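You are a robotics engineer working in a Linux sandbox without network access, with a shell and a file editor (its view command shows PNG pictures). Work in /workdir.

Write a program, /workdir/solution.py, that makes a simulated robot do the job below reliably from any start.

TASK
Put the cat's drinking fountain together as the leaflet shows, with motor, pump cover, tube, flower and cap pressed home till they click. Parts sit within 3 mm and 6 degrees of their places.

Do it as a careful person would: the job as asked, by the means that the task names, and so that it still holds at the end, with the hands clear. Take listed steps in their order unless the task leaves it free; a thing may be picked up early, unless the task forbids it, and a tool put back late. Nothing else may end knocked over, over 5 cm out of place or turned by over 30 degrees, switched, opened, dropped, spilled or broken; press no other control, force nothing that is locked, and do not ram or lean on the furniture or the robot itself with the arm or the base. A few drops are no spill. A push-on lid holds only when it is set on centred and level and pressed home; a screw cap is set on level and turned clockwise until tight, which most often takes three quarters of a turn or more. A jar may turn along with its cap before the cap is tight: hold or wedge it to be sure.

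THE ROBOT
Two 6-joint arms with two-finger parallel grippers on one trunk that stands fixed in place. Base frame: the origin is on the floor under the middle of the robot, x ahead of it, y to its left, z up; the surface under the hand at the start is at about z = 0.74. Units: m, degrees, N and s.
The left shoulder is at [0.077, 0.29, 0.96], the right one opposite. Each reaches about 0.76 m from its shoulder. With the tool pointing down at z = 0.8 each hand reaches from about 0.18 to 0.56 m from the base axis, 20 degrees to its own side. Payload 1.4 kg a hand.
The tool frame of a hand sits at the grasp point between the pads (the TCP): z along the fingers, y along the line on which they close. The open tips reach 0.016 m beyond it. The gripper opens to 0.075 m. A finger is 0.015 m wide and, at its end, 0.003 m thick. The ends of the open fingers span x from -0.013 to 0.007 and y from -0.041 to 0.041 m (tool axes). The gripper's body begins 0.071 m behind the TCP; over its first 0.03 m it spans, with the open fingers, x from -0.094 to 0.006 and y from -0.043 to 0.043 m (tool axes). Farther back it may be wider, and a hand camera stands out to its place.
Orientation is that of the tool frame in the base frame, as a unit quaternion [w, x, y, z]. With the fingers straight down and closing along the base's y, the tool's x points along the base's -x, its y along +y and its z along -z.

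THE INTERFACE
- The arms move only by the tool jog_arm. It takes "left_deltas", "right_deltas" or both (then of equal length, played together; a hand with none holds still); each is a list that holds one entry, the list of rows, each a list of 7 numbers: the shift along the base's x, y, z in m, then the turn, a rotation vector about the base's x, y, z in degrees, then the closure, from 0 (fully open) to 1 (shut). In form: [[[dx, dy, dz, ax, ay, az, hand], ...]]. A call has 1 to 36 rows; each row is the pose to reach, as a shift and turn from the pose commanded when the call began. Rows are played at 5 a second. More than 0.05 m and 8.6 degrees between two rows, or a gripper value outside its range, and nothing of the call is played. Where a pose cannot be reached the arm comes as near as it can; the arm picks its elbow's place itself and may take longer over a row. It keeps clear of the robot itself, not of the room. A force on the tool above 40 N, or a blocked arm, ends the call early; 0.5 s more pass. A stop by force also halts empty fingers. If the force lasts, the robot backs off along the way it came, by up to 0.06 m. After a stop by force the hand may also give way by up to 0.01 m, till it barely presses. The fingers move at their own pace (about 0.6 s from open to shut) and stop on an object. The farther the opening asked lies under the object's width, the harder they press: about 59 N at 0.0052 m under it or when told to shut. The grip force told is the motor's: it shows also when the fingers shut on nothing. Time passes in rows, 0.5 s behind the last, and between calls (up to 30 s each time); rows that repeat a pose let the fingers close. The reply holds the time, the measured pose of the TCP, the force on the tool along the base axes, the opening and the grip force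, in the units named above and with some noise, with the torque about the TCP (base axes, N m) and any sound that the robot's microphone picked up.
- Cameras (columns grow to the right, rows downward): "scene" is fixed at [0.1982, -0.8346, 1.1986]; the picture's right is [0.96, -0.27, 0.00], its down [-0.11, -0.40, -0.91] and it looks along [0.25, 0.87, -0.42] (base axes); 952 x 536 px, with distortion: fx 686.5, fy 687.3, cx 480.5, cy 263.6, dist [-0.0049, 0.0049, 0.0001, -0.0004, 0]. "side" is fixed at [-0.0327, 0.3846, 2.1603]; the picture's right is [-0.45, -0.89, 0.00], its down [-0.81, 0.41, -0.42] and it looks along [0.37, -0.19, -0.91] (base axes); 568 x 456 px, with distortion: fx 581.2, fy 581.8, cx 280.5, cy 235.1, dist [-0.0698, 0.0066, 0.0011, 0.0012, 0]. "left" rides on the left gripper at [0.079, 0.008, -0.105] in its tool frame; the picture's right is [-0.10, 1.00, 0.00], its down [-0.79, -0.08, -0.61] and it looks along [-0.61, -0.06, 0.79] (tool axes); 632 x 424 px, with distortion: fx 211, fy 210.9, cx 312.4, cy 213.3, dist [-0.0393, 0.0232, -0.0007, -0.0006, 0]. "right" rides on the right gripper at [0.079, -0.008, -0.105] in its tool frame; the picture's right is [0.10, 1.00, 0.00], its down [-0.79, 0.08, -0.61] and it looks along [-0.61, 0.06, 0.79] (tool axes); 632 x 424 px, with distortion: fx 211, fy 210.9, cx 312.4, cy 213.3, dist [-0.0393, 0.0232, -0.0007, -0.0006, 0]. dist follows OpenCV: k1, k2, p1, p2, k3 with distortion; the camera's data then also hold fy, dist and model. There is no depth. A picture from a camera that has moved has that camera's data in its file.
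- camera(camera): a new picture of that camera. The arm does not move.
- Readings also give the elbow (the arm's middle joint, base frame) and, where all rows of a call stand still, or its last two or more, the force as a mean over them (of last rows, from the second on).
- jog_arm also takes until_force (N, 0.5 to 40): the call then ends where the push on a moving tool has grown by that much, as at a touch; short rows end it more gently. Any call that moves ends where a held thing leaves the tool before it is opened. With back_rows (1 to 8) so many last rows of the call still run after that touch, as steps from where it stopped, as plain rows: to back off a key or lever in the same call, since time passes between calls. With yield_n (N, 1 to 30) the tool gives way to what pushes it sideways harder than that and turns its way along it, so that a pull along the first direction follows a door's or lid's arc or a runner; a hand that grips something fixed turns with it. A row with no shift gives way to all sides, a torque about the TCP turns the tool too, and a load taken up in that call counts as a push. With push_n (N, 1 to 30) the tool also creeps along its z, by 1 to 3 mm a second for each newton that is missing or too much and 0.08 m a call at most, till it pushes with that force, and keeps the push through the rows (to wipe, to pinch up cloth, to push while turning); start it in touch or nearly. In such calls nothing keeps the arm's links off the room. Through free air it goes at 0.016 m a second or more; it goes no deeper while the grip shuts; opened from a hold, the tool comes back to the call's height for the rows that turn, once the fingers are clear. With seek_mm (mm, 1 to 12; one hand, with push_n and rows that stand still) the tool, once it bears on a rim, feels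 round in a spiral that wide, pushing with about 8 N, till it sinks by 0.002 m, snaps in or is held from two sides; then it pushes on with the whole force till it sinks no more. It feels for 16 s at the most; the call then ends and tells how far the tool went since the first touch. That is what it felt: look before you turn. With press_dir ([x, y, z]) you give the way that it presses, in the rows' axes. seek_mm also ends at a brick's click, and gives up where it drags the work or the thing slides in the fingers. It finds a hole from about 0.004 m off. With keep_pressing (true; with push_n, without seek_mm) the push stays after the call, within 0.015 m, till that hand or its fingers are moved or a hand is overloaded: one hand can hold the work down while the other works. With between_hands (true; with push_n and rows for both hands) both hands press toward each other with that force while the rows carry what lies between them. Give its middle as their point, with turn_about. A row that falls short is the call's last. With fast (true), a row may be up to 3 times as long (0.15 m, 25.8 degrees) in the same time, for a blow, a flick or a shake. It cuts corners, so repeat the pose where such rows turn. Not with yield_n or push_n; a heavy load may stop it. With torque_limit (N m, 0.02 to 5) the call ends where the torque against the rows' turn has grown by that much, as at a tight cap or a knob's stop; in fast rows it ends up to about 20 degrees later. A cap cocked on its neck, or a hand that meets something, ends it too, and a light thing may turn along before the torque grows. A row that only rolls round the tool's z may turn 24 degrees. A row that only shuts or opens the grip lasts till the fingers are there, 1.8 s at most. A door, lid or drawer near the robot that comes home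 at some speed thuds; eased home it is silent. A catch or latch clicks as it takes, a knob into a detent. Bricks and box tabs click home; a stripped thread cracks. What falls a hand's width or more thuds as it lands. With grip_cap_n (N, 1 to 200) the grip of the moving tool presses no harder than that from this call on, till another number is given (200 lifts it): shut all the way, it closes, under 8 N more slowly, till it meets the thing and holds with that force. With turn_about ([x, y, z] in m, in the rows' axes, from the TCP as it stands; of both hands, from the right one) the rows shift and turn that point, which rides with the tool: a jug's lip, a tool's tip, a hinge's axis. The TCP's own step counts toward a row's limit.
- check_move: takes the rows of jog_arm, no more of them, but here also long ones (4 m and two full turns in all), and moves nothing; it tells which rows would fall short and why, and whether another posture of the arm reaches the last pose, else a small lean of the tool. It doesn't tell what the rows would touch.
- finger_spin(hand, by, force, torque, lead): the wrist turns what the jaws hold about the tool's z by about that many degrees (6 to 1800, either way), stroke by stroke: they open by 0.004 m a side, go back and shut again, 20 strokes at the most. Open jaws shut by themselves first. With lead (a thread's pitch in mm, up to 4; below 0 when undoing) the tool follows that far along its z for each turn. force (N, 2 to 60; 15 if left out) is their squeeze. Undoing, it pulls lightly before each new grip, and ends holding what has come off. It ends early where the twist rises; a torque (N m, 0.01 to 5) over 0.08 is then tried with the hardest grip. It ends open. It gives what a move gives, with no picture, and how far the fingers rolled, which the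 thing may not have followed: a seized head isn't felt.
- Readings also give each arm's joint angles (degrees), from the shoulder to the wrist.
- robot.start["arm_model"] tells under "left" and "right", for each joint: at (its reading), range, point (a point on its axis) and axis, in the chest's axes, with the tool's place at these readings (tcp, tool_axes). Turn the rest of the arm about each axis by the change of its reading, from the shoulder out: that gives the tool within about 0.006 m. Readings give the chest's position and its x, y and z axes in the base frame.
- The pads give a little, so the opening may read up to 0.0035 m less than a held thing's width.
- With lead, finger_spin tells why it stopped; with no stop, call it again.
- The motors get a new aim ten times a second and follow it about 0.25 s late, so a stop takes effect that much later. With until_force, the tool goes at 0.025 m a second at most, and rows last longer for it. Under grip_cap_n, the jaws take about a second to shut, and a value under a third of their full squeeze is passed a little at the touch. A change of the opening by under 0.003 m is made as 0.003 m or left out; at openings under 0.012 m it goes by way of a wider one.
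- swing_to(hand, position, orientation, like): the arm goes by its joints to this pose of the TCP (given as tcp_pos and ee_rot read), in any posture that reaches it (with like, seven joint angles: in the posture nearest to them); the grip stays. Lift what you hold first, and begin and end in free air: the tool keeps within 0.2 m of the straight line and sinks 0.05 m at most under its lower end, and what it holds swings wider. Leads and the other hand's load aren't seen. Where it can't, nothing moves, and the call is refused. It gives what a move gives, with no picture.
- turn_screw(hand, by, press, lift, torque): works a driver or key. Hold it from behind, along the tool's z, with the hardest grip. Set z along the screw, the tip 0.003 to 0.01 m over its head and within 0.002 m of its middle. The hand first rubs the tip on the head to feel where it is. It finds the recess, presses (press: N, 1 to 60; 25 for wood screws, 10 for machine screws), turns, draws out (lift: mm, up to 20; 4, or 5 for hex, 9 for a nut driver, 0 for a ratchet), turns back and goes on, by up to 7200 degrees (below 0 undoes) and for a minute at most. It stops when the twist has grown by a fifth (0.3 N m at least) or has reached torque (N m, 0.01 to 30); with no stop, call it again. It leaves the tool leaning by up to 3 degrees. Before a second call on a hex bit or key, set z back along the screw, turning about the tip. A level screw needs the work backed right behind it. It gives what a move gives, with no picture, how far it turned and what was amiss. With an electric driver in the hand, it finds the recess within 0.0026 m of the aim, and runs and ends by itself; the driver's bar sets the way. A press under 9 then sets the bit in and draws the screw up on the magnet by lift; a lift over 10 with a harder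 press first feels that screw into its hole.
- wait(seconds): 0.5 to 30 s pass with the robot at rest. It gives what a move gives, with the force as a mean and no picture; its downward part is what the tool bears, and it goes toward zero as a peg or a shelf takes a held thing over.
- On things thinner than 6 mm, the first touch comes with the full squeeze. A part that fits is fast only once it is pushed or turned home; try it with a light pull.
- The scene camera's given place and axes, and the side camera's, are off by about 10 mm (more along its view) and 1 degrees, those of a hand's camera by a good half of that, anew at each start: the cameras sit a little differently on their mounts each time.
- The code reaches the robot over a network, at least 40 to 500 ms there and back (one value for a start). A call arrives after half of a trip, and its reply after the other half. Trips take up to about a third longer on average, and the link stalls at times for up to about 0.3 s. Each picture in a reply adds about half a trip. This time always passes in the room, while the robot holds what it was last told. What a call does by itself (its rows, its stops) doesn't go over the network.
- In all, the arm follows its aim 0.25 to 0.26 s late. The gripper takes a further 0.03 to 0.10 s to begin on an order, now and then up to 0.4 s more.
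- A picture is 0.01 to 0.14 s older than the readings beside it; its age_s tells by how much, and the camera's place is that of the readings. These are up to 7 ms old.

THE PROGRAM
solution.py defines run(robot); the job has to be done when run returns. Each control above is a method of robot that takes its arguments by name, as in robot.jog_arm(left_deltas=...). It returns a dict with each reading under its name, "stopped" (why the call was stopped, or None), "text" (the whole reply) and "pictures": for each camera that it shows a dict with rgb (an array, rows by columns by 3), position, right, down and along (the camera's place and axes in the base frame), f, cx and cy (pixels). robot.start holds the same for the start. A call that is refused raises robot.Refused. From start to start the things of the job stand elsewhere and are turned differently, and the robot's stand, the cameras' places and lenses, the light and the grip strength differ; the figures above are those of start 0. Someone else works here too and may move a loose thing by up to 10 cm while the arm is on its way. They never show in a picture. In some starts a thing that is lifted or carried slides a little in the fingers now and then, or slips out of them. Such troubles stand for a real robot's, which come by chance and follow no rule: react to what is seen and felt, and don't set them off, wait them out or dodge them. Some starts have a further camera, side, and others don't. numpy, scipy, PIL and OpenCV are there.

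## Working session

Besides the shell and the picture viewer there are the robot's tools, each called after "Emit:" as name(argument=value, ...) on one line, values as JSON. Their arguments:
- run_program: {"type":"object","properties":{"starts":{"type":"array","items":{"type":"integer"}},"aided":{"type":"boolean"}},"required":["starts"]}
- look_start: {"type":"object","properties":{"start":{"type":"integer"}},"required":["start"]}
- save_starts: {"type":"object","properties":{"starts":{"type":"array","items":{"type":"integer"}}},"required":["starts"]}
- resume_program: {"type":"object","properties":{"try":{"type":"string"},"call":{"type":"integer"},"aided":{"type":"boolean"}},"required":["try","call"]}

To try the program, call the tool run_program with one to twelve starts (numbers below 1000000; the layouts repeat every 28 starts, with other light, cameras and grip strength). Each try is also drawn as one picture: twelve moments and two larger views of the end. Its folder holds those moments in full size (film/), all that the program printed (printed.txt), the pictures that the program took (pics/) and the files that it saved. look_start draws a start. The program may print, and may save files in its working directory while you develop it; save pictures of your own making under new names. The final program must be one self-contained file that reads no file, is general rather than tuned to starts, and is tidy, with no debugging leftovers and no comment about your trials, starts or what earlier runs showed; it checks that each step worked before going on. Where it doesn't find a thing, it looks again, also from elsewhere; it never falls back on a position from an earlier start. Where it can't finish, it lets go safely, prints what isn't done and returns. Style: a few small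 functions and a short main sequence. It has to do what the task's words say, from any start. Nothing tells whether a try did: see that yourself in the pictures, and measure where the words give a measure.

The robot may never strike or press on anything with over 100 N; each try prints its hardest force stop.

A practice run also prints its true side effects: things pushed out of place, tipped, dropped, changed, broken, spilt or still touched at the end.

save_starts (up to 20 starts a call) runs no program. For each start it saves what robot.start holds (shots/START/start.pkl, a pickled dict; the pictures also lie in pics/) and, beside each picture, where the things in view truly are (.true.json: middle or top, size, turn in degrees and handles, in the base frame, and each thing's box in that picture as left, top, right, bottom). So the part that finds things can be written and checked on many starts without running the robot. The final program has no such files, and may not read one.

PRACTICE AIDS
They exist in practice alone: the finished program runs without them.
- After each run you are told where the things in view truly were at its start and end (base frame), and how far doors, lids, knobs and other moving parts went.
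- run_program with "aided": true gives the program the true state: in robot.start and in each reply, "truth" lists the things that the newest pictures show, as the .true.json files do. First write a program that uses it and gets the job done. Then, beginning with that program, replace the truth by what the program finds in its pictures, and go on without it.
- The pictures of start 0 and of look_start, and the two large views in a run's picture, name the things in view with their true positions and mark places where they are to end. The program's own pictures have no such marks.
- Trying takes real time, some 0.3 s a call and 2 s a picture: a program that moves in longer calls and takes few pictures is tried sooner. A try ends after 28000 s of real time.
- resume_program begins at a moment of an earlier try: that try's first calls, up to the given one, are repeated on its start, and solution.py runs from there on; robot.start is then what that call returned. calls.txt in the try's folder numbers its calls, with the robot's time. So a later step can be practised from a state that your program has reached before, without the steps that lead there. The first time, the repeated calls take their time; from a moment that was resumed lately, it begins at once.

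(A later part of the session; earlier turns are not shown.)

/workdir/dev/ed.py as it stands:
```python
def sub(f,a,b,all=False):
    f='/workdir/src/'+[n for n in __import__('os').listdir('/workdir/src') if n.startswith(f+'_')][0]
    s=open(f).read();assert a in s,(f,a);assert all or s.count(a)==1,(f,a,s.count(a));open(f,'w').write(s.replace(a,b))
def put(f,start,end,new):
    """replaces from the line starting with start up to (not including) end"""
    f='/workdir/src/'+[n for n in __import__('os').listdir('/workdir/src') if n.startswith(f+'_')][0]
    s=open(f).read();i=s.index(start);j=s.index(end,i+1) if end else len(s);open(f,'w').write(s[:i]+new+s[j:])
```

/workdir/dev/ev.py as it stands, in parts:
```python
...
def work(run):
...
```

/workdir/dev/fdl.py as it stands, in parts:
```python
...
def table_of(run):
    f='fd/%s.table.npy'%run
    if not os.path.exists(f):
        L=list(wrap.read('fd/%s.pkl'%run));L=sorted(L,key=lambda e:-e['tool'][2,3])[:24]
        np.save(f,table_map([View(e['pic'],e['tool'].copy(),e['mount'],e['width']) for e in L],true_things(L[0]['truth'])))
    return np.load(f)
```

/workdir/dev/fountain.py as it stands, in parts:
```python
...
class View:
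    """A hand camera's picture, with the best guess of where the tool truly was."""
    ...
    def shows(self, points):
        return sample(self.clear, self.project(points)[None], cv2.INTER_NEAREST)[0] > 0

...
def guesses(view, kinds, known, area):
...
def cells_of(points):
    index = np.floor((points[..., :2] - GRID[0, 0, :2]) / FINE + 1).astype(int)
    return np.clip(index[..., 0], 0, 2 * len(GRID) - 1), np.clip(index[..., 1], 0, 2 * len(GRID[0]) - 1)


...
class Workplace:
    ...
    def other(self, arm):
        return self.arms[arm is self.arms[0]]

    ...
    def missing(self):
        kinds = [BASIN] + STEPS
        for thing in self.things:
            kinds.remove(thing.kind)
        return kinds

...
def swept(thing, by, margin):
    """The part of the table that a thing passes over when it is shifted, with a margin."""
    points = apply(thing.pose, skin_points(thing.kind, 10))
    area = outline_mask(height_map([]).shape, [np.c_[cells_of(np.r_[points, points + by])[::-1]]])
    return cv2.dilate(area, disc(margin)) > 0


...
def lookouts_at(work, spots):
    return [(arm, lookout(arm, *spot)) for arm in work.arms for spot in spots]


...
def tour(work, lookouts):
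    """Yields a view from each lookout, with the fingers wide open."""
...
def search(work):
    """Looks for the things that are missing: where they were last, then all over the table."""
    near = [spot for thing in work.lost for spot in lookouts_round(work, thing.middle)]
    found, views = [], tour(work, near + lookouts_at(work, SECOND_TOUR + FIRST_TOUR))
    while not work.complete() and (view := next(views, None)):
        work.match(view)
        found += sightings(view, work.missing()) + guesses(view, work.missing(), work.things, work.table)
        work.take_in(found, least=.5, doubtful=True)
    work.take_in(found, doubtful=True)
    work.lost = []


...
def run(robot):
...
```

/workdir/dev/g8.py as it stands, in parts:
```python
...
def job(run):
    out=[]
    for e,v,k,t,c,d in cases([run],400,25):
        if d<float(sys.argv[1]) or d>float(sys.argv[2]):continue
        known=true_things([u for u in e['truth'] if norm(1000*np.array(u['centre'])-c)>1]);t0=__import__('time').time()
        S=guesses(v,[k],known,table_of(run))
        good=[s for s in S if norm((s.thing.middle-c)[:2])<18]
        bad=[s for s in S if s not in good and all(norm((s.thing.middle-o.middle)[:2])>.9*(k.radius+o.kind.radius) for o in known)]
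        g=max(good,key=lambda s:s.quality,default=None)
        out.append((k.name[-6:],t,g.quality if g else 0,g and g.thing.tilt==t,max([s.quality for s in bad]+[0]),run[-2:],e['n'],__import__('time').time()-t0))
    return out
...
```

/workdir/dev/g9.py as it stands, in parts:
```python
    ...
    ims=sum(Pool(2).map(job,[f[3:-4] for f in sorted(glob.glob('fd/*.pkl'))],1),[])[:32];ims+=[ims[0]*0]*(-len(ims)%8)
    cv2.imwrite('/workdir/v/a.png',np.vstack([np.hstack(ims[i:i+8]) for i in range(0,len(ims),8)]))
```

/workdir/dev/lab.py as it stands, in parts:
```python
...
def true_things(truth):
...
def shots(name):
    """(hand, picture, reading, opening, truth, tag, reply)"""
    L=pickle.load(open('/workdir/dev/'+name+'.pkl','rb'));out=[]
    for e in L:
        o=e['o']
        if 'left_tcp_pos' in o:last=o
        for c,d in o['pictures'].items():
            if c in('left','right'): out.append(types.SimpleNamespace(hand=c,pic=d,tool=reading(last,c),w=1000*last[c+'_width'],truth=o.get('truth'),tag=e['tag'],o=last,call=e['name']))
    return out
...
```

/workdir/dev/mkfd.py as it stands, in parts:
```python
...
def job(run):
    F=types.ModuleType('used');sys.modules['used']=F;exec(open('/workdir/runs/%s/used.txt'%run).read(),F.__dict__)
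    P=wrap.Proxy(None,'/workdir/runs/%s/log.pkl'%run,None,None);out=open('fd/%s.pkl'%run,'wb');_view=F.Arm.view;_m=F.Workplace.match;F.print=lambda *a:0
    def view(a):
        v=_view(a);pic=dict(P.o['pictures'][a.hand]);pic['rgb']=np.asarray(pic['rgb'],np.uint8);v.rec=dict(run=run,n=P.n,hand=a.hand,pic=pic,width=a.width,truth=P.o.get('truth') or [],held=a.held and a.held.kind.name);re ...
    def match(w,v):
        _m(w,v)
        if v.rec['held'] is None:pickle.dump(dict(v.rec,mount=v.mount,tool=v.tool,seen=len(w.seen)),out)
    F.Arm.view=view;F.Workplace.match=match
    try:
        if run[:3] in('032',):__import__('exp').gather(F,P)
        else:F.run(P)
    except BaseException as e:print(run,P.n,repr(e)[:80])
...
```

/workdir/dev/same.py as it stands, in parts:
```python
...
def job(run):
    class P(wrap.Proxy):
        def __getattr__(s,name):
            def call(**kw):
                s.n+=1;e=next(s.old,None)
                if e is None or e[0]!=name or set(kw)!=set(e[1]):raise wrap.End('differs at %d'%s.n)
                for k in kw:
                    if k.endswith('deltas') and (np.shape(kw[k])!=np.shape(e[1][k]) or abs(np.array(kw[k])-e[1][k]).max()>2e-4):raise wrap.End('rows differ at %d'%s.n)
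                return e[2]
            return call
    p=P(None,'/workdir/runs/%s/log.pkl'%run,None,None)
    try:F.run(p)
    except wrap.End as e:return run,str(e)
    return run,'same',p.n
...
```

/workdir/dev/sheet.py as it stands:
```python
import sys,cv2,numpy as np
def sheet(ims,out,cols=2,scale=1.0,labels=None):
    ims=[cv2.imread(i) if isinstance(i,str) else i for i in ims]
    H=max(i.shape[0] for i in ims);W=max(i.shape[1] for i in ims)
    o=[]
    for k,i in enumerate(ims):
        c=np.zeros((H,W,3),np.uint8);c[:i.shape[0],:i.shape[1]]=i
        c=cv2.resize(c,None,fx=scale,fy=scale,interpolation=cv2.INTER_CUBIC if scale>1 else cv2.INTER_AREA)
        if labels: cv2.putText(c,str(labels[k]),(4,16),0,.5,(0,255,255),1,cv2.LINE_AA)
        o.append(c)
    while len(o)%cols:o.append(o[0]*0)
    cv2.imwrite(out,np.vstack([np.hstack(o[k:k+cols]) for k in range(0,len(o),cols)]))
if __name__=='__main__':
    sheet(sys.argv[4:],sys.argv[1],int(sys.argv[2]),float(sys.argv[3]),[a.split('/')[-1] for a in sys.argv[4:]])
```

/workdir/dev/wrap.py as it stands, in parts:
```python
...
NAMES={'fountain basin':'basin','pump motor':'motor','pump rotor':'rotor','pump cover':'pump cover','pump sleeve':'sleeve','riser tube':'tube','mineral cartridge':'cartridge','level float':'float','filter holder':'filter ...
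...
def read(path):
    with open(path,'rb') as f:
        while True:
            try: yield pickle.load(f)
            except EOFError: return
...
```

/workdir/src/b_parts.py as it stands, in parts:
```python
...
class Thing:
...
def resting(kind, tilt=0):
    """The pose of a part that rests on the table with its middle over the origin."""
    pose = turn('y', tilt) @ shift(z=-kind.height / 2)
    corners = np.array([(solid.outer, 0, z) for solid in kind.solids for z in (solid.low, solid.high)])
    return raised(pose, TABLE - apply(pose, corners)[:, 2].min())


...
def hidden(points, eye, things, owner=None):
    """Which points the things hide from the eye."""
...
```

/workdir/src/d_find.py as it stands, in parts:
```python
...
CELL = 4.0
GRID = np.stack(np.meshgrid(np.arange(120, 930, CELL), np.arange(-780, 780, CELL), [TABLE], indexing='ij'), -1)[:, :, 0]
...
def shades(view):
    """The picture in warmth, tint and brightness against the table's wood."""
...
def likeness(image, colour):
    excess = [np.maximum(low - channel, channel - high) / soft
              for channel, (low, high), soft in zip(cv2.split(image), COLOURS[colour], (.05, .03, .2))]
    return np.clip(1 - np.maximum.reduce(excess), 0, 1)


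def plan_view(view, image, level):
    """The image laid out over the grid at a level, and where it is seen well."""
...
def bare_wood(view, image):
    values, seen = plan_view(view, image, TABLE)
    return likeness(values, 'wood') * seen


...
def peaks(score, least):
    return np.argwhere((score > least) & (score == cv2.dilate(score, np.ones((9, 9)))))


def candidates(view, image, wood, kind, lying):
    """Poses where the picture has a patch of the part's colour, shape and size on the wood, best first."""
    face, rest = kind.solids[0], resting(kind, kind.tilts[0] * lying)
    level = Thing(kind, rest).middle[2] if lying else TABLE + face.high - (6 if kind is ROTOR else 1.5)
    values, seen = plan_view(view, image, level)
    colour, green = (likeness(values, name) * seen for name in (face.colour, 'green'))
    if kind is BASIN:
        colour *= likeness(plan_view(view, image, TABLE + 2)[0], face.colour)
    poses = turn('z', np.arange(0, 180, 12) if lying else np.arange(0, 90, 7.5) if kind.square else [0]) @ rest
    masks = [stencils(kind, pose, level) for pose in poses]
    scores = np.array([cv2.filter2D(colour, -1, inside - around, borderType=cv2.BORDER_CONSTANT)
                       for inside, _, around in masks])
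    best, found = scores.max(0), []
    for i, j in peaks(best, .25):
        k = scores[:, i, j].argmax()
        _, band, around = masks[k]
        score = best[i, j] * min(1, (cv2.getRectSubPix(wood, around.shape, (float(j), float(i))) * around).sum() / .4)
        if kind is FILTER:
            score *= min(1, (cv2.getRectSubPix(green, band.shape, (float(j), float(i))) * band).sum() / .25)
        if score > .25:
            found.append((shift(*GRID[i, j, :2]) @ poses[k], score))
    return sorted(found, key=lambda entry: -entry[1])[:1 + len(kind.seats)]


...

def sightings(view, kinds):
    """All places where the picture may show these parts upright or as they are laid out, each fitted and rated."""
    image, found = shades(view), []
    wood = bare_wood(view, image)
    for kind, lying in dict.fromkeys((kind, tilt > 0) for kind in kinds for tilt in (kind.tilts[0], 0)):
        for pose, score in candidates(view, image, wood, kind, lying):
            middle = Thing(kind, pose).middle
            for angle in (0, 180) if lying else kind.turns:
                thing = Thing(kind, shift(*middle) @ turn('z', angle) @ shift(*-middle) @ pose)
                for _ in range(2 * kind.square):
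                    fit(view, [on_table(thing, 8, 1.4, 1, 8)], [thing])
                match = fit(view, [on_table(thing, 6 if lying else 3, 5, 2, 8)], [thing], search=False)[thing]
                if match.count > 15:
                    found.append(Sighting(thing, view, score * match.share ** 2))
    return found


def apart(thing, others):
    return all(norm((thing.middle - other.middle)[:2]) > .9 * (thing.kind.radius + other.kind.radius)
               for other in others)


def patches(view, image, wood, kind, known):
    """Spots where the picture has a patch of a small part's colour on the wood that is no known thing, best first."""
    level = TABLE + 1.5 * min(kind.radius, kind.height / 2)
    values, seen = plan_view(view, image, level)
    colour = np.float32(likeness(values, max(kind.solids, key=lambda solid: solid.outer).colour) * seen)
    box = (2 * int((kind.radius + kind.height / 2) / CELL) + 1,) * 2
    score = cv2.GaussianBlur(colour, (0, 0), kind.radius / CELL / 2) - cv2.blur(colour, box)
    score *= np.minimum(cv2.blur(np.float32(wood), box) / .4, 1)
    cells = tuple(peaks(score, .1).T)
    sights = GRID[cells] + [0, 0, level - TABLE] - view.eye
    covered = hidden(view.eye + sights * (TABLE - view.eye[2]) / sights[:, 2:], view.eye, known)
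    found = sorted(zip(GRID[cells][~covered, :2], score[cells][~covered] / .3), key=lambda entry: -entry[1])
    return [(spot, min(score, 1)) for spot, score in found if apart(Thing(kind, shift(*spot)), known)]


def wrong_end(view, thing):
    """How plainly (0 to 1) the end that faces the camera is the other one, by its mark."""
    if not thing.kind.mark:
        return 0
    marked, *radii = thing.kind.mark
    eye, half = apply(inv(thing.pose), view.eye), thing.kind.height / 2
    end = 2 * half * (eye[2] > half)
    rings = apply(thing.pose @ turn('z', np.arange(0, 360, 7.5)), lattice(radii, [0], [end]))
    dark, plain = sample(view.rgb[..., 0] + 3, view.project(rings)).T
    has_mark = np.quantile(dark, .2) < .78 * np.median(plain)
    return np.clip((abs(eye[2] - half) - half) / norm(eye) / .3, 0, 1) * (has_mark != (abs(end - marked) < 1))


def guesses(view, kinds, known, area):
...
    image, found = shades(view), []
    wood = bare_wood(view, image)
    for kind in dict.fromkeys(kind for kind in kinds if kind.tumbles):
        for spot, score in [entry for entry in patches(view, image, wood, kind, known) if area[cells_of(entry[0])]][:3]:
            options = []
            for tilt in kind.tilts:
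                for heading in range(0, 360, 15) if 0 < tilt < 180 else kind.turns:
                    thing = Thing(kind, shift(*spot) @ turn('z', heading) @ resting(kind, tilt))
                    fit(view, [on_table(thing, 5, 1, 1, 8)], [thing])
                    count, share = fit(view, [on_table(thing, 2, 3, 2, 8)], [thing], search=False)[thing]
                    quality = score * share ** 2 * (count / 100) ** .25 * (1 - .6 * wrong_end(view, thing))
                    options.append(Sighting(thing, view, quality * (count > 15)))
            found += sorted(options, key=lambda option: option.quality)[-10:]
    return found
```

```bash
cd /workdir/dev; cat > /tmp/s1.py <<'E'
from lab import *
import wrap
def pics(run,ns,sc=1):
    out=[]
    for n,(name,kw,o) in enumerate(wrap.read('/workdir/runs/%s/log.pkl'%run)):
        if name=='camera' and n in ns:
            im=np.asarray(o['pictures'][kw['camera']]['rgb'],np.uint8)[...,::-1].copy();cv2.putText(im,'%s %d'%(run[-2:],n),(5,20),0,.7,(0,255,255),2);out.append(im)
        if n>max(ns):break
    return out
ims=pics('035_start47',[51,54,56,58])[:2]+pics('035_start46',[93,95,97])[:2]
print(len(ims));cv2.imwrite('/workdir/v/a.png',np.vstack([np.hstack(ims[i:i+2]) for i in (0,2)]))
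last=None
for n,(name,kw,o) in enumerate(wrap.read('/workdir/runs/035_start45/log.pkl')):
    for u in o.get('truth') or []:
        if 'basin' in u['name'] and u['centre']!=last:print(n,u['centre']);last=u['centre']
E
PYTHONPATH=.:$PYTHONPATH python /tmp/s1.py; ./q 035_start46 88 100; ./q 035_start47 44 58
```

```text
1
#88 l set_fingers [343.2 303. 807.4] L[0.6 -0.7 0.5] F 0.7 w 33.7 e[-1.9 -4.1 -3.8] f3.5/0 t0.3/0
#89 l release [343.6 302.6 844.7] L[0.2 -0.4 1.1] F -0.9 w 33.7 
#90 @l [-0. -0. -0.7 -0.1 -0.2 0.] 
#90 LOSE tube [344. 312.5 778.] true off [3. -2.5 -0.]
#90 SEARCH 
#92 l travel [348.9 312.4 940.5] L[-1.5 -0.2 0.6] F -0.0 w 33.7 
#93 l set_fingers [348.1 312.5 940.7] L[0.8 -0.1 -0.2] F -0.1 w 75.0 
#94 @l [-1.1 -0.8 1.2 -0.1 0.4 -0.2] basi 473/81
#95 l travel [337.9 371.3 940.7] L[1.3 0.6 -0.9] F -0.0 w 75.0 
#96 @l [-0.5 -0.5 -0.3 -0.2 0.1 -0.] basi 123/96
#97 l travel [343.8 252.8 940.] L[-0.3 -0.2 0.] F -0.3 w 75.0 
#98 @l [0.1 -0.1 -0.6 0.1 0.1 -0.2] basi 386/80
#99 l travel [570.9 390.3 928.4] L[1.2 0. 1.6] F -0.8 w 75.0 
#100 @l [-1. -1.1 -0.8 -0. 0.4 -0.1] 
#44 @r [0.1 -0.2 0.1 -0.4 -0. -0.1] h0.88 e[-0.3 -2. -0.7] f38.6/3 t84.0/83 basi 99/91 roto 57/65
#44 SINK right 32.786903278244495 3
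#45 r sink [463.8 -65.6 783.4] L[-0.2 0.5 -0.1] F 1.0 w 9.2 e[0.2 -2.6 -1.1] f34.9/-1 t83.9/82
#46 r sink [463.2 -64.4 781.3] L[0.4 -0.7 -0.4] F 0.7 w 9.2 e[0.8 -3.8 -0.9] f32.8/-3 t83.8/82
#47 r sink [463.5 -63.9 779.1] L[0.1 -1.2 -0.8] F 0.9 w 9.2 e[0.5 -3.4 -0.8] f30.6/-5 t83.8/82
#48 r sink [463.2 -64. 776.2] L[0.4 -1.1 -0.4] F 0.6 w 9.2 e[0.8 -3.3 -0.9] f27.7/-8 t83.8/82
#48 RELEASE right 75
#49 r set_fingers [463.7 -63.4 777.2] L[-0.1 -1.7 -1.4] F 0.2 w 75.0 e[22.3 27.1 -13.] f28.9/-15 t84.2/47
#50 r release [465.1 -64.1 795.2] L[-1.4 -0.9 -0.7] F -1.4 w 75.0 
#51 follow flower [483.6 -52. 758.8] -> [483.6 -52. 758.8] False true off [23.4 33. -0.8]
#51 @r [0.3 -0.5 -0.5 -0.2 0. 0.1] basi 87/78 roto 49/67
#51 LOSE flower [483.6 -52. 758.8] true off [23.4 33. -0.8]
#51 SEARCH 
#52 r travel [434.6 -83.1 938.9] L[-1.2 1.6 0.4] F 0.4 w 75.0 
#53 @r [0.3 1.3 0.9 -0.6 -0.5 -0.5] basi 590/76 filt 139/68 filt 139/69
#54 r travel [472.1 -163.4 942.1] L[0.1 0.2 -2.2] F -1.2 w 75.0 
#55 @r [0.7 1.2 -0.2 -0.2 -0.1 -0.1] basi 531/78 filt 138/65 filt 139/61
#56 r travel [381.3 -5.8 938.3] L[-0.2 -1.6 1.7] F 0.3 w 75.0 
#57 @r [-0.6 -1.4 -0.5 -0.2 -0.2 -0.] basi 596/84 roto 111/57 filt 139/54
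#58 r travel [304.9 -413.4 971.2] L[-0.2 -0.7 -1.2] F 0.2 w 75.0 Traceback (most recent call last):
  File "/tmp/s1.py", line 11, in <module>
    print(len(ims));cv2.imwrite('/workdir/v/a.png',np.vstack([np.hstack(ims[i:i+2]) for i in (0,2)]))
                                                              ~~~~~~~~~^^^^^^^^^^^^
    return _nx.concatenate(arrs, 1, dtype=dtype, casting=casting)
           ~~~~~~~~~~~~~~~^^^^^^^^^^^^^^^^^^^^^^^^^^^^^^^^^^^^^^^
ValueError: need at least one array to concatenate
```

View /workdir/v/a.png

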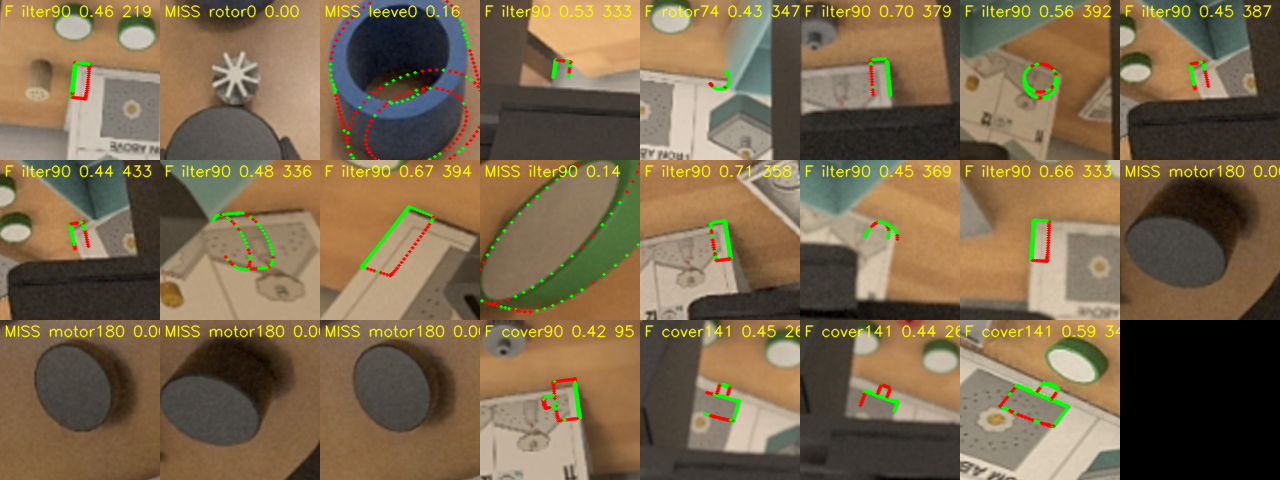

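```bash
cd /workdir/dev; sed -i 's/\[51,54,56,58\]/[53,57]/;s/\[93,95,97\]/[94,96]/' /tmp/s1.py; PYTHONPATH=.:$PYTHONPATH python /tmp/s1.py
```

```text
4
0 [0.485, -0.021, 0.775]
90 [0.491, -0.02, 0.775]
368 [0.495, -0.018, 0.775]
369 [0.496, -0.019, 0.775]
371 [0.497, -0.019, 0.775]
```

View /workdir/v/a.png

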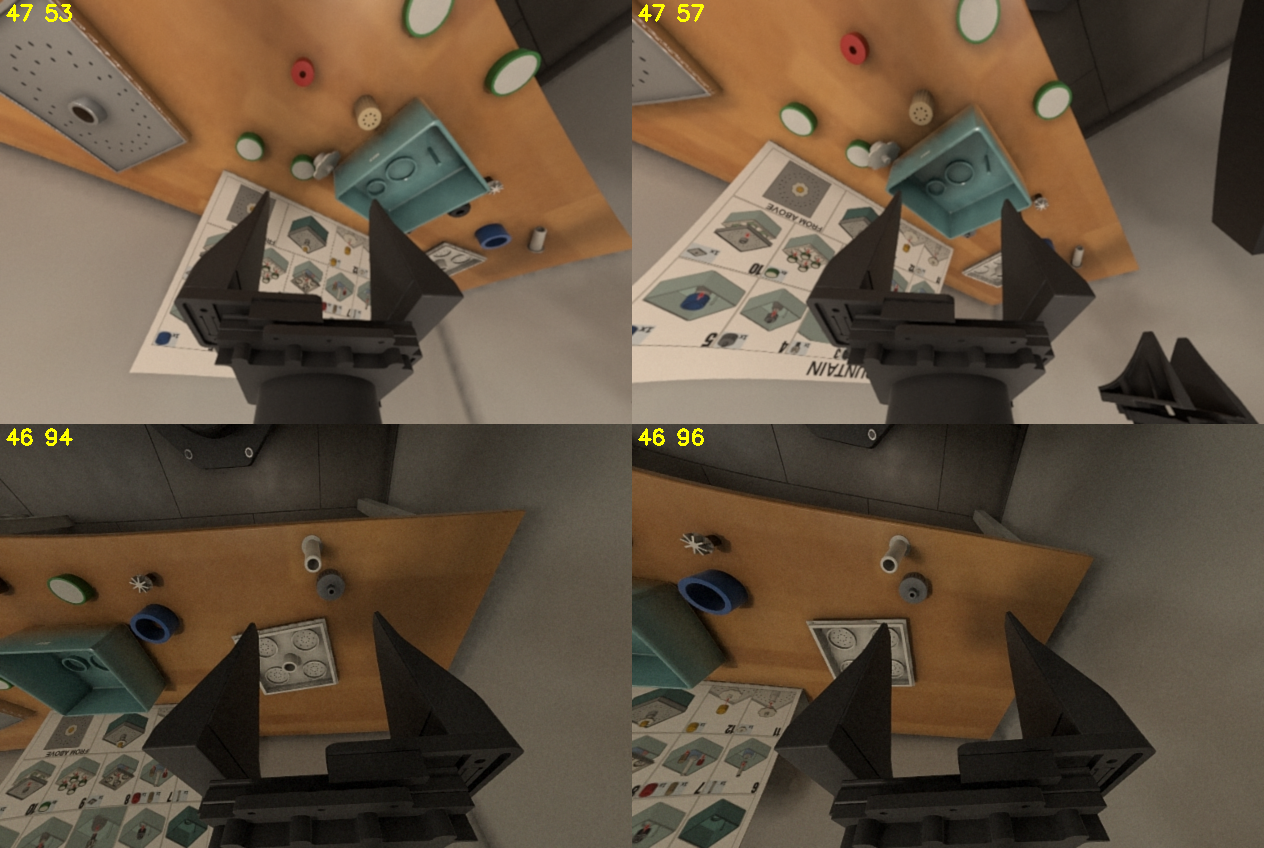

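```bash
cd /workdir/dev; sed -i "s/        if run\[:3\] in('032',):__import__('exp').gather(F,P)/        if run[:3]=='035':e=__import__('exp');e.os=types.SimpleNamespace(getcwd=lambda:run);e.print=F.print;e.righting(F,P)/" mkfd.py
sed -i 's/    def match(w,v):/    def match(w,v):\n        if P.n>135 and run=="035_start47":raise wrap.End/' mkfd.py
cat > /tmp/e8.py <<'E'
from ed import *
put('d','def candidates(','    level = Thing(kind, rest)','''def candidates(view, image, wood, kind):
    """Poses where the picture has a patch of the part's colour, shape and size on the wood, best first."""
    face, rest, lying = kind.solids[0], resting(kind, kind.tilts[0]), kind is TUBE
''')
put('d','def sightings(','            for angle in (0, 180)','''def sightings(view, kinds):
    """All places where the picture may show these parts as they are laid out, each fitted and rated."""
    image, found = shades(view), []
    wood = bare_wood(view, image)
    for kind in dict.fromkeys(kinds):
        for pose, score in candidates(view, image, wood, kind):
            middle, lying = Thing(kind, pose).middle, kind is TUBE
''')
put('d','def apart(','def wrong_end(','''def apart(thing, others):
    """Whether a thing can be where it is taken to be, with the others in their places."""
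    def room(one):
        return one.kind.radius * (.4 if one.lying and one.kind.tumbles else .9)

    return all(norm((thing.middle - other.middle)[:2]) > room(thing) + room(other) for other in others)


def patches(view, image, wood, kind, known):
    """Spots where the picture has a patch of a small part's colour on the wood that is no known thing, best first."""
    level = TABLE + (kind.height if kind is TUBE else 1.5 * min(kind.radius, kind.height / 2))
    solid = kind.solids[0] if kind is TUBE else max(kind.solids, key=lambda solid: solid.outer)
    values, seen = plan_view(view, image, level)
    colour = np.float32(likeness(values, solid.colour) * seen)
    box = (2 * int((kind.radius + kind.height / 2) / CELL) + 1,) * 2
    score = cv2.GaussianBlur(colour, (0, 0), solid.outer / CELL / 2) - cv2.blur(colour, box)
    score *= np.minimum(cv2.blur(np.float32(wood), box) / .4, 1)
    cells = tuple(peaks(score, .1).T)
    sights = GRID[cells] + [0, 0, level - TABLE] - view.eye
    free = ~hidden(view.eye + sights * (TABLE - view.eye[2]) / sights[:, 2:], view.eye, known)
    return sorted(zip(GRID[cells][free, :2], score[cells][free] / .3), key=lambda entry: -entry[1])


''')
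sub('d',"score * share ** 2 * (count","min(score, 1) * share ** 2 * (count")
sub('d',"for kind in kinds if kind.tumbles):","for kind in kinds if not kind.square):")
E
PYTHONPATH=.:$PYTHONPATH python /tmp/e8.py; python -c "import lab"; timeout 500 python mkfd.py 035_start45 035_start46 035_start47 035_start58; ls -la fd | tail -8; tail -22 ../src/d_find.py
```

```text
035_start47 137 End()
-rw-r--r-- 1 agent agent  87966290 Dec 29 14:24 032_start47.pkl
-rw-r--r-- 1 agent agent    316808 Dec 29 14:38 032_start47.table.npy
-rw-r--r-- 1 agent agent  68514717 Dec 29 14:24 032_start57.pkl
-rw-r--r-- 1 agent agent    316808 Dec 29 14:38 032_start57.table.npy
-rw-r--r-- 1 agent agent  86335743 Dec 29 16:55 035_start45.pkl
-rw-r--r-- 1 agent agent  42771297 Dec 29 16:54 035_start46.pkl
-rw-r--r-- 1 agent agent  44385391 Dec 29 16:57 035_start47.pkl
-rw-r--r-- 1 agent agent  58912340 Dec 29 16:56 035_start58.pkl
    rings = apply(thing.pose @ turn('z', np.arange(0, 360, 7.5)), lattice(radii, [0], [end]))
    dark, plain = sample(view.rgb[..., 0] + 3, view.project(rings)).T
    has_mark = np.quantile(dark, .2) < .78 * np.median(plain)
    return np.clip((abs(eye[2] - half) - half) / norm(eye) / .3, 0, 1) * (has_mark != (abs(end - marked) < 1))


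def guesses(view, kinds, known, area):
    """The likeliest ways in which these parts may lie in an area after a fall, apart from the known things."""
    image, found = shades(view), []
    wood = bare_wood(view, image)
    for kind in dict.fromkeys(kind for kind in kinds if not kind.square):
        for spot, score in [entry for entry in patches(view, image, wood, kind, known) if area[cells_of(entry[0])]][:3]:
            options = []
            for tilt in kind.tilts:
                for heading in range(0, 360, 15) if 0 < tilt < 180 else kind.turns:
                    thing = Thing(kind, shift(*spot) @ turn('z', heading) @ resting(kind, tilt))
                    fit(view, [on_table(thing, 5, 1, 1, 8)], [thing])
                    count, share = fit(view, [on_table(thing, 2, 3, 2, 8)], [thing], search=False)[thing]
                    quality = min(score, 1) * share ** 2 * (count / 100) ** .25 * (1 - .6 * wrong_end(view, thing))
                    options.append(Sighting(thing, view, quality * (count > 15)))
            found += sorted(options, key=lambda option: option.quality)[-10:]
    return found
```

```bash
cd /workdir/dev; cat > /tmp/s2.py <<'E'
from fdl import *
for run,k,ns in(('035_start47',FLOWER,range(52,75)),('035_start46',TUBE,range(92,125)),('035_start45',TUBE,range(284,315)),('035_start58',TUBE,range(89,108))):
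    o=[]
    for e in wrap.read('fd/%s.pkl'%run):
        if e['n'] not in ns:continue
        u=[u for u in e['truth'] if NAMES.get(u['name']) is k]
        if not u:continue
        c=1000*np.array(u[0]['centre']);v=View(e['pic'],e['tool'].copy(),e['mount'],e['width']);known=true_things([x for x in e['truth'] if x is not u[0]])
        S=[s for s in guesses(v,[k],known,table_of(run))+sightings(v,[k]) if apart(s.thing,known)]
        g=max([s for s in S if norm((s.thing.middle-c)[:2])<15],key=lambda s:s.quality,default=None)
        o.append('%d: %s/%.2f'%(e['n'],g and '%.2f t%d'%(g.quality,g.thing.tilt),max([s.quality for s in S if norm((s.thing.middle-c)[:2])>=15]+[0])))
    print(run,' | '.join(o))
E
PYTHONPATH=.:$PYTHONPATH timeout 250 python /tmp/s2.py; timeout 320 python g8.py 215 400 | cut -c1-170
```

```text
035_start47 53: None/0.34 | 55: 0.45 t47/0.27 | 57: None/0.25 | 60: None/0.05 | 62: None/0.18 | 64: None/0.28 | 66: None/0.40 | 68: None/0.40 | 70: None/0.07 | 72: None/0.35 | 74: None/0.42
035_start46 94: None/0.35 | 96: None/0.28 | 98: None/0.15 | 100: None/0.19 | 102: None/0.14 | 104: None/0.35 | 106: None/0.25 | 108: None/0.21 | 110: 0.24 t94/0.24 | 112: 1.09 t0/0.25 | 114: 0.89 t0/0.27 | 116: None/0.26 | 118: None/0.32 | 120: None/0.22 | 122: None/0.12 | 124: None/0.16
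035_start45 286: None/0.34 | 288: 0.89 t0/0.25 | 290: 1.02 t0/0.17 | 292: None/0.19 | 294: None/0.20 | 296: None/0.21 | 298: None/0.19 | 300: None/0.22 | 302: 0.91 t0/0.29 | 304: 1.03 t0/0.32 | 306: 0.93 t0/0.18 | 308: 0.86 t0/0.15 | 310: None/0.25 | 312: None/0.13 | 314: None/0.29
035_start58 91: 1.00 t0/0.32 | 93: 0.90 t0/0.27 | 95: None/0.27 | 97: None/0.18 | 99: None/0.17 | 101: None/0.27 | 103: None/0.26 | 105: None/0.17 | 107: 0.21 t94/0.29
(' cover', 0) 7 q [0.78, 0.82, 0.85, 0.88] tilt ok 7 false [(0.39, '81', 91), (0.33, '45', 5), (0.42, '47', 5), (0.59, '57', 20)] 2.6s
(' cover', 90) 3 q [0.67, 0.69, 0.72, 0.89] tilt ok 3 false [(0.45, '47', 219)] 1.4s
(' cover', 141) 8 q [0.63, 0.67, 0.73, 0.82] tilt ok 8 false [(0.35, '45', 330), (0.29, '47', 246), (0.39, '47', 255), (0.44, '47', 330)] 2.2s
('cap', 0) 7 q [0.6, 0.64, 0.71, 0.74] tilt ok 7 false [] 0.4s
('cap', 90) 12 q [0.39, 0.56, 0.62, 0.79] tilt ok 11 false [] 0.3s
('cap', 180) 9 q [0.57, 0.73, 0.78, 0.8] tilt ok 9 false [] 0.3s
('filter', 0) 19 q [0.24, 0.37, 0.57, 0.77] tilt ok 19 false [(0.28, '58', 565), (0.34, '45', 298)] 0.5s
('filter', 90) 14 q [0.09, 0.41, 0.68, 0.81] tilt ok 12 false [] 0.5s
('filter', 180) 6 q [0.79, 0.81, 0.84, 0.93] tilt ok 6 false [] 0.5s
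('float', 0) 7 q [0.79, 0.79, 0.84, 0.84] tilt ok 7 false [] 0.3s
('flower', 0) 10 q [0.67, 0.69, 0.73, 0.77] tilt ok 10 false [(0.34, '58', 18), (0.27, '45', 16), (0.31, '46', 18), (0.38, '47', 20)] 1.3s
('flower', 47) 6 q [0.51, 0.58, 0.61, 0.67] tilt ok 6 false [(0.27, '74', 309), (0.28, '74', 313)] 1.1s
('motor', 0) 2 q [0.77, 0.8, 0.85, 0.89] tilt ok 2 false [] 1.0s
('motor', 90) 13 q [0.56, 0.7, 0.78, 0.86] tilt ok 13 false [(0.27, '75', 227), (0.41, '46', 115)] 1.1s
('motor', 180) 18 q [0.0, 0.19, 0.58, 0.74] tilt ok 14 false [(0.28, '46', 189), (0.32, '46', 308), (0.27, '46', 314), (0.3, '46', 326)] 0.9s
('rotor', 0) 8 q [0.0, 0.57, 0.67, 0.95] tilt ok 7 false [(0.35, '81', 104), (0.34, '46', 131)] 1.0s
('rotor', 74) 28 q [0.0, 0.54, 0.69, 0.75] tilt ok 27 false [(0.36, '74', 257), (0.36, '74', 307), (0.34, '74', 309), (0.37, '74', 311)] 0.9s
('rotor', 180) 3 q [0.0, 0.0, 0.0, 0.53] tilt ok 1 false [(0.4, '58', 166), (0.36, '58', 170)] 0.9s
('sleeve', 0) 2 q [0.16, 0.35, 0.64, 0.93] tilt ok 1 false [(0.38, '63', 171)] 1.0s
('sleeve', 90) 1 q [0.83, 0.83, 0.83, 0.83] tilt ok 1 false [] 0.4s
('tridge', 0) 4 q [0.5, 0.56, 0.67, 0.74] tilt ok 3 false [] 1.1s
('tridge', 90) 13 q [0.6, 0.62, 0.72, 0.86] tilt ok 13 false [(0.32, '58', 289), (0.3, '58', 318), (0.26, '45', 410)] 1.0s
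('tridge', 180) 12 q [0.41, 0.67, 0.74, 0.79] tilt ok 12 false [] 1.0s
('tube', 0) 18 q [0.0, 0.0, 0.87, 0.97] tilt ok 10 false [(0.34, '45', 286), (0.26, '45', 302), (0.31, '45', 304), (0.35, '46', 94)] 1.2s
('tube', 94) 1 q [0.0, 0.0, 0.0, 0.0] tilt ok 0 false [] 1.3s
```

```bash
cd /workdir/dev; cat > /tmp/s3.py <<'E'
from fdl import *
for run,k,ns in(('035_start47',FLOWER,range(52,60)),('035_start46',TUBE,range(92,125)),('035_start45',TUBE,range(284,315)),('035_start58',TUBE,range(89,108)),('035_start58',ROTOR,range(164,180)),('035_start45',ROTOR,range(152,170))):
    o=[]
    for e in wrap.read('fd/%s.pkl'%run):
        if e['n'] not in ns:continue
        u=[u for u in e['truth'] if NAMES.get(u['name']) is k]
        if not u:continue
        c=1000*np.array(u[0]['centre']);v=View(e['pic'],e['tool'].copy(),e['mount'],e['width']);known=true_things([x for x in e['truth'] if x is not u[0]])
        if not v.shows(c[None]+[[0,0,k.height/2],[0,0,0]]).all() or norm(v.eye-c)>400:continue
        im=shades(v);P=[p for p in patches(v,im,bare_wood(v,im),k,known) if table_of(run)[cells_of(p[0])]]
        N=[p for p in P if norm(p[0]-c[:2])<150]
        r=lambda P:[(i,round(float(s),1),round(float(norm(p-c[:2])))) for i,(p,s) in enumerate(P) if norm(p-c[:2])<25]
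        o.append('%d: %s of %d; near %s of %d'%(e['n'],r(P),len(P),[x[0] for x in r(N)],len(N)))
    print(run,k.name);print('\n'.join(o))
E
PYTHONPATH=.:$PYTHONPATH timeout 250 python /tmp/s3.py
```

```text
035_start47 flower
53: [] of 6; near [] of 3
55: [(1, 1.1, 9)] of 4; near [0] of 2
57: [] of 6; near [] of 2
035_start46 tube
94: [(7, 2.0, 19)] of 10; near [0] of 1
96: [(3, 2.0, 18)] of 8; near [0] of 1
98: [] of 34; near [] of 0
110: [] of 7; near [] of 1
112: [(0, 2.7, 7)] of 4; near [0] of 1
114: [(2, 2.5, 18)] of 11; near [0] of 1
116: [(4, 2.1, 15)] of 31; near [0] of 1
035_start45 tube
286: [(3, 2.4, 12)] of 13; near [0] of 3
288: [(0, 2.5, 19)] of 19; near [0] of 2
290: [(1, 2.5, 8)] of 12; near [0] of 1
302: [(0, 2.5, 13)] of 9; near [0] of 1
304: [(0, 2.8, 16)] of 6; near [0] of 1
306: [(1, 2.6, 18)] of 13; near [0] of 1
308: [(0, 2.7, 10)] of 15; near [0] of 3
035_start58 tube
91: [(1, 2.0, 15)] of 6; near [0] of 1
93: [(1, 2.2, 19)] of 8; near [0] of 1
95: [(3, 2.1, 12)] of 18; near [0] of 1
107: [] of 4; near [] of 1
035_start58 rotor
164: [(13, 0.5, 23)] of 14; near [0] of 1
166: [(0, 2.4, 6)] of 29; near [0] of 2
168: [(1, 1.3, 13)] of 8; near [0] of 4
170: [(3, 1.3, 12)] of 12; near [0] of 3
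173: [(4, 1.7, 10)] of 15; near [0] of 2
176: [(0, 2.4, 5)] of 6; near [0] of 3
178: [(0, 2.2, 5)] of 6; near [0] of 5
035_start45 rotor
```

```bash
cd /workdir/dev; cat > /tmp/e9.py <<'E'
from ed import *
put('d','    colour = np.float32(likeness(values, solid.colour) * seen)','def wrong_end(','''    colour = np.float32(likeness(values, solid.colour) * seen)
    sights = GRID[colour > 0] + [0, 0, level - TABLE] - view.eye
    colour[colour > 0] *= ~hidden(view.eye + sights * (TABLE - view.eye[2]) / sights[:, 2:], view.eye, known)
    box = (2 * int((kind.radius + kind.height / 2) / CELL) + 1,) * 2
    score = cv2.GaussianBlur(colour, (0, 0), solid.outer / CELL / 2) - cv2.blur(colour, box)
    score *= np.minimum(cv2.blur(np.float32(wood), box) / .4, 1)
    return sorted(((GRID[i, j, :2], score[i, j] / .3) for i, j in peaks(score, .1)), key=lambda entry: -entry[1])


''')
sub('j','''    found, views = [], tour(work, near + lookouts_at(work, SECOND_TOUR + FIRST_TOUR))
''','''    area = work.table & np.any([swept(thing, 0, 100) for thing in work.lost] or [True], 0)
    found, views = [], tour(work, near + lookouts_at(work, SECOND_TOUR + FIRST_TOUR))
''')
sub('j','guesses(view, work.missing(), work.things, work.table)','guesses(view, work.missing(), work.things, area)')
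E
PYTHONPATH=.:$PYTHONPATH python /tmp/e9.py; sed -i 's/guesses(v,\[k\],known,table_of(run))/guesses(v,[k],known,table_of(run)\&swept(Thing(k,shift(*c)),0,100))/' /tmp/s2.py g8.py; PYTHONPATH=.:$PYTHONPATH timeout 250 python /tmp/s2.py; timeout 320 python g8.py 215 400 | cut -c1-170
```

```text
035_start47 53: 0.32 t47/0.30 | 55: 0.47 t47/0.30 | 57: 0.30 t47/0.26 | 60: None/0.04 | 62: None/0.18 | 64: None/0.24 | 66: None/0.29 | 68: None/0.32 | 70: None/0.00 | 72: None/0.00 | 74: None/0.16
035_start46 94: 1.01 t0/0.25 | 96: 0.90 t0/0.27 | 98: 0.96 t0/0.17 | 100: None/0.13 | 102: None/0.11 | 104: None/0.18 | 106: None/0.26 | 108: None/0.21 | 110: 0.21 t94/0.29 | 112: 0.21 t94/0.30 | 114: 0.89 t0/0.28 | 116: 1.06 t0/0.27 | 118: None/0.32 | 120: None/0.22 | 122: None/0.09 | 124: None/0.15
035_start45 286: 0.87 t0/0.34 | 288: 0.89 t0/0.25 | 290: 1.02 t0/0.17 | 292: None/0.10 | 294: None/0.20 | 296: None/0.07 | 298: None/0.19 | 300: None/0.16 | 302: 0.91 t0/0.29 | 304: 1.03 t0/0.32 | 306: 0.93 t0/0.18 | 308: 0.86 t0/0.39 | 310: None/0.24 | 312: None/0.00 | 314: None/0.20
035_start58 91: 1.00 t0/0.18 | 93: 0.90 t0/0.18 | 95: 0.90 t0/0.17 | 97: None/0.09 | 99: None/0.16 | 101: None/0.18 | 103: None/0.26 | 105: None/0.08 | 107: 0.22 t94/0.17
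(' cover', 0) 7 q [0.78, 0.82, 0.85, 0.88] tilt ok 7 false [(0.39, '81', 91), (0.45, '45', 5), (0.48, '47', 5), (0.46, '45', 5)] 2.0s
(' cover', 90) 3 q [0.67, 0.69, 0.72, 0.89] tilt ok 3 false [] 1.2s
(' cover', 141) 8 q [0.62, 0.68, 0.73, 0.82] tilt ok 8 false [] 0.9s
('cap', 0) 7 q [0.6, 0.64, 0.71, 0.74] tilt ok 7 false [] 0.4s
('cap', 90) 12 q [0.39, 0.56, 0.61, 0.79] tilt ok 11 false [] 0.4s
('cap', 180) 9 q [0.57, 0.73, 0.78, 0.8] tilt ok 9 false [] 0.4s
('filter', 0) 19 q [0.24, 0.37, 0.56, 0.77] tilt ok 19 false [(0.28, '58', 565), (0.34, '45', 298)] 0.5s
('filter', 90) 14 q [0.09, 0.41, 0.68, 0.81] tilt ok 12 false [] 0.5s
('filter', 180) 6 q [0.79, 0.81, 0.84, 0.93] tilt ok 6 false [] 0.5s
('float', 0) 7 q [0.79, 0.79, 0.84, 0.84] tilt ok 7 false [] 0.4s
('flower', 0) 10 q [0.67, 0.69, 0.73, 0.77] tilt ok 10 false [] 0.5s
('flower', 47) 6 q [0.52, 0.58, 0.62, 0.67] tilt ok 6 false [] 0.5s
('motor', 0) 2 q [0.77, 0.8, 0.85, 0.89] tilt ok 2 false [] 0.5s
('motor', 90) 13 q [0.56, 0.7, 0.78, 0.86] tilt ok 13 false [] 0.5s
('motor', 180) 18 q [0.0, 0.42, 0.58, 0.74] tilt ok 17 false [(0.34, '46', 308), (0.35, '46', 320)] 0.6s
('rotor', 0) 8 q [0.56, 0.6, 0.81, 0.95] tilt ok 8 false [(0.37, '46', 22)] 0.6s
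('rotor', 74) 28 q [0.41, 0.55, 0.7, 0.75] tilt ok 28 false [(0.49, '47', 360), (0.36, '47', 363), (0.3, '47', 366)] 0.6s
('rotor', 180) 3 q [0.84, 0.84, 0.84, 0.87] tilt ok 3 false [] 0.5s
('sleeve', 0) 2 q [0.16, 0.35, 0.64, 0.93] tilt ok 1 false [(0.38, '63', 171)] 0.8s
('sleeve', 90) 1 q [0.83, 0.83, 0.83, 0.83] tilt ok 1 false [] 0.5s
('tridge', 0) 4 q [0.5, 0.56, 0.67, 0.74] tilt ok 3 false [] 0.5s
('tridge', 90) 13 q [0.6, 0.62, 0.72, 0.86] tilt ok 13 false [] 0.6s
('tridge', 180) 12 q [0.44, 0.68, 0.74, 0.78] tilt ok 12 false [] 0.6s
('tube', 0) 18 q [0.0, 0.86, 0.9, 1.0] tilt ok 15 false [(0.39, '45', 308), (0.25, '46', 94), (0.27, '46', 96), (0.29, '46', 110)] 0.9s
('tube', 94) 1 q [0.0, 0.0, 0.0, 0.0] tilt ok 0 false [(0.32, '74', 301)] 1.3s
```

```bash
cd /workdir/dev; python - <<'E'
from ed import *
sub('j','''    area = work.table & np.any([swept(thing, 0, 100) for thing in work.lost] or [True], 0)
''','''    area = work.table & np.any([swept(thing, 0, 100) for thing in work.lost] or [work.table], 0)
''')
E
timeout 570 python g8.py 120 215 | cut -c1-150; python lint.py | tail -3
```

```text
(' cover', 0) 4 q [0.64, 0.68, 0.78, 0.86] tilt ok 4 false [] 0.9s
(' cover', 90) 4 q [0.68, 0.71, 0.74, 0.84] tilt ok 4 false [(0.35, '47', 227)] 1.4s
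(' cover', 141) 6 q [0.67, 0.69, 0.77, 0.83] tilt ok 6 false [] 1.0s
('cap', 0) 1 q [0.77, 0.77, 0.77, 0.77] tilt ok 1 false [] 0.4s
('cap', 90) 30 q [0.43, 0.52, 0.62, 0.72] tilt ok 30 false [] 0.4s
('cap', 180) 11 q [0.7, 0.75, 0.79, 0.81] tilt ok 11 false [] 0.4s
('filter', 0) 3 q [0.11, 0.14, 0.18, 0.61] tilt ok 1 false [] 0.5s
('filter', 90) 24 q [0.2, 0.58, 0.68, 0.78] tilt ok 22 false [] 0.5s
('filter', 180) 3 q [0.86, 0.88, 0.9, 0.92] tilt ok 3 false [] 0.5s
('float', 0) 1 q [0.86, 0.86, 0.86, 0.86] tilt ok 1 false [] 0.4s
('float', 90) 4 q [0.52, 0.65, 0.75, 0.81] tilt ok 4 false [] 0.4s
('flower', 0) 3 q [0.77, 0.8, 0.83, 0.86] tilt ok 3 false [] 0.5s
('flower', 47) 5 q [0.46, 0.46, 0.48, 0.51] tilt ok 5 false [] 0.9s
('flower', 180) 7 q [0.18, 0.29, 0.51, 0.71] tilt ok 7 false [] 0.8s
('motor', 90) 32 q [0.4, 0.5, 0.66, 0.83] tilt ok 32 false [] 0.6s
('motor', 180) 8 q [0.33, 0.53, 0.6, 0.74] tilt ok 8 false [] 0.7s
('rotor', 0) 1 q [0.83, 0.83, 0.83, 0.83] tilt ok 1 false [] 0.7s
('rotor', 74) 31 q [0.38, 0.64, 0.73, 0.75] tilt ok 31 false [(0.43, '58', 137), (0.27, '58', 140)] 0.6s
('rotor', 180) 2 q [0.87, 0.87, 0.88, 0.88] tilt ok 2 false [] 0.7s
('sleeve', 90) 3 q [0.91, 0.93, 0.95, 0.95] tilt ok 3 false [] 0.5s
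('tridge', 90) 17 q [0.47, 0.51, 0.66, 0.77] tilt ok 17 false [] 0.6s
('tridge', 180) 20 q [0.22, 0.54, 0.71, 0.75] tilt ok 18 false [] 0.7s
('tube', 0) 19 q [0.0, 0.05, 0.75, 0.9] tilt ok 13 false [(0.27, '55', 305), (0.25, '55', 308), (0.26, '55', 313), (0.29, '79', 313)] 0.9s
local edges {'eye'}
long function match 29
2013 lines; [0, 0, 0, 0]
```

```bash
cd /workdir/dev; python - <<'E'
from ed import *
sub('d','''    box = (2 * int((kind.radius + kind.height / 2) / CELL) + 1,) * 2
''','''    colour = cv2.morphologyEx(colour, cv2.MORPH_CLOSE, np.ones((2 * int(solid.outer / CELL) - 1,) * 2))
    box = (2 * int((kind.radius + kind.height / 2) / CELL) + 1,) * 2
''')
E
sed -i 's/for e,v,k,t,c,d in cases(\[run\],400,25):/for e,v,k,t,c,d in cases([run],400,12):/' g8.py; timeout 580 python g8.py 120 400 | cut -c1-150
```

```text
(' cover', 0) 16 q [0.64, 0.81, 0.86, 0.89] tilt ok 16 false [(0.39, '81', 91), (0.45, '45', 5), (0.46, '47', 5), (0.45, '45', 5)] 1.3s
(' cover', 90) 7 q [0.66, 0.69, 0.73, 0.93] tilt ok 7 false [(0.34, '47', 227)] 1.3s
(' cover', 141) 14 q [0.63, 0.67, 0.76, 0.83] tilt ok 14 false [] 1.0s
('cap', 0) 17 q [0.55, 0.64, 0.76, 0.79] tilt ok 17 false [] 0.4s
('cap', 90) 42 q [0.39, 0.52, 0.63, 0.73] tilt ok 41 false [] 0.4s
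('cap', 180) 20 q [0.59, 0.73, 0.78, 0.82] tilt ok 20 false [] 0.3s
('filter', 0) 52 q [0.38, 0.59, 0.81, 0.96] tilt ok 52 false [] 0.6s
('filter', 90) 38 q [0.45, 0.63, 0.71, 0.85] tilt ok 38 false [] 0.5s
('filter', 180) 9 q [0.79, 0.81, 0.86, 0.93] tilt ok 9 false [] 0.5s
('float', 0) 23 q [0.79, 0.84, 0.88, 0.9] tilt ok 23 false [(0.33, '74', 307)] 0.4s
('float', 90) 4 q [0.52, 0.64, 0.74, 0.81] tilt ok 4 false [] 0.4s
('flower', 0) 21 q [0.67, 0.7, 0.76, 0.78] tilt ok 21 false [] 0.6s
('flower', 47) 11 q [0.45, 0.48, 0.58, 0.65] tilt ok 11 false [] 0.8s
('flower', 180) 7 q [0.56, 0.61, 0.62, 0.7] tilt ok 7 false [] 0.8s
('motor', 0) 12 q [0.0, 0.79, 0.87, 0.92] tilt ok 11 false [] 0.5s
('motor', 90) 45 q [0.4, 0.53, 0.75, 0.84] tilt ok 44 false [] 0.6s
('motor', 180) 26 q [0.0, 0.51, 0.6, 0.75] tilt ok 25 false [(0.3, '46', 320)] 0.6s
('rotor', 0) 18 q [0.56, 0.76, 0.86, 0.97] tilt ok 18 false [(0.37, '46', 22), (0.39, '46', 189), (0.3, '46', 276)] 0.7s
('rotor', 74) 59 q [0.38, 0.61, 0.71, 0.75] tilt ok 59 false [(0.49, '47', 360), (0.36, '47', 363), (0.3, '47', 366), (0.43, '58', 137)] 0.6s
('rotor', 180) 5 q [0.84, 0.84, 0.87, 0.89] tilt ok 5 false [] 0.6s
('sleeve', 0) 15 q [0.87, 1.03, 1.1, 1.12] tilt ok 15 false [(0.38, '63', 171), (0.39, '75', 106), (0.3, '46', 7), (0.32, '46', 7)] 0.5s
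('sleeve', 90) 4 q [0.83, 0.88, 0.93, 0.95] tilt ok 4 false [] 0.4s
('tridge', 0) 13 q [0.0, 0.44, 0.69, 0.76] tilt ok 10 false [] 0.6s
('tridge', 90) 30 q [0.29, 0.52, 0.66, 0.78] tilt ok 30 false [(0.25, '45', 404)] 0.6s
('tridge', 180) 32 q [0.22, 0.55, 0.71, 0.77] tilt ok 30 false [] 0.7s
('tube', 0) 37 q [0.0, 0.69, 0.9, 1.03] tilt ok 30 false [(0.27, '55', 305), (0.31, '45', 283), (0.47, '45', 308), (0.33, '46', 90)] 0.9s
('tube', 94) 8 q [0.0, 0.0, 0.15, 0.37] tilt ok 5 false [(0.33, '75', 282), (0.36, '81', 186), (0.34, '45', 128), (0.45, '57', 7)] 1.2s
```

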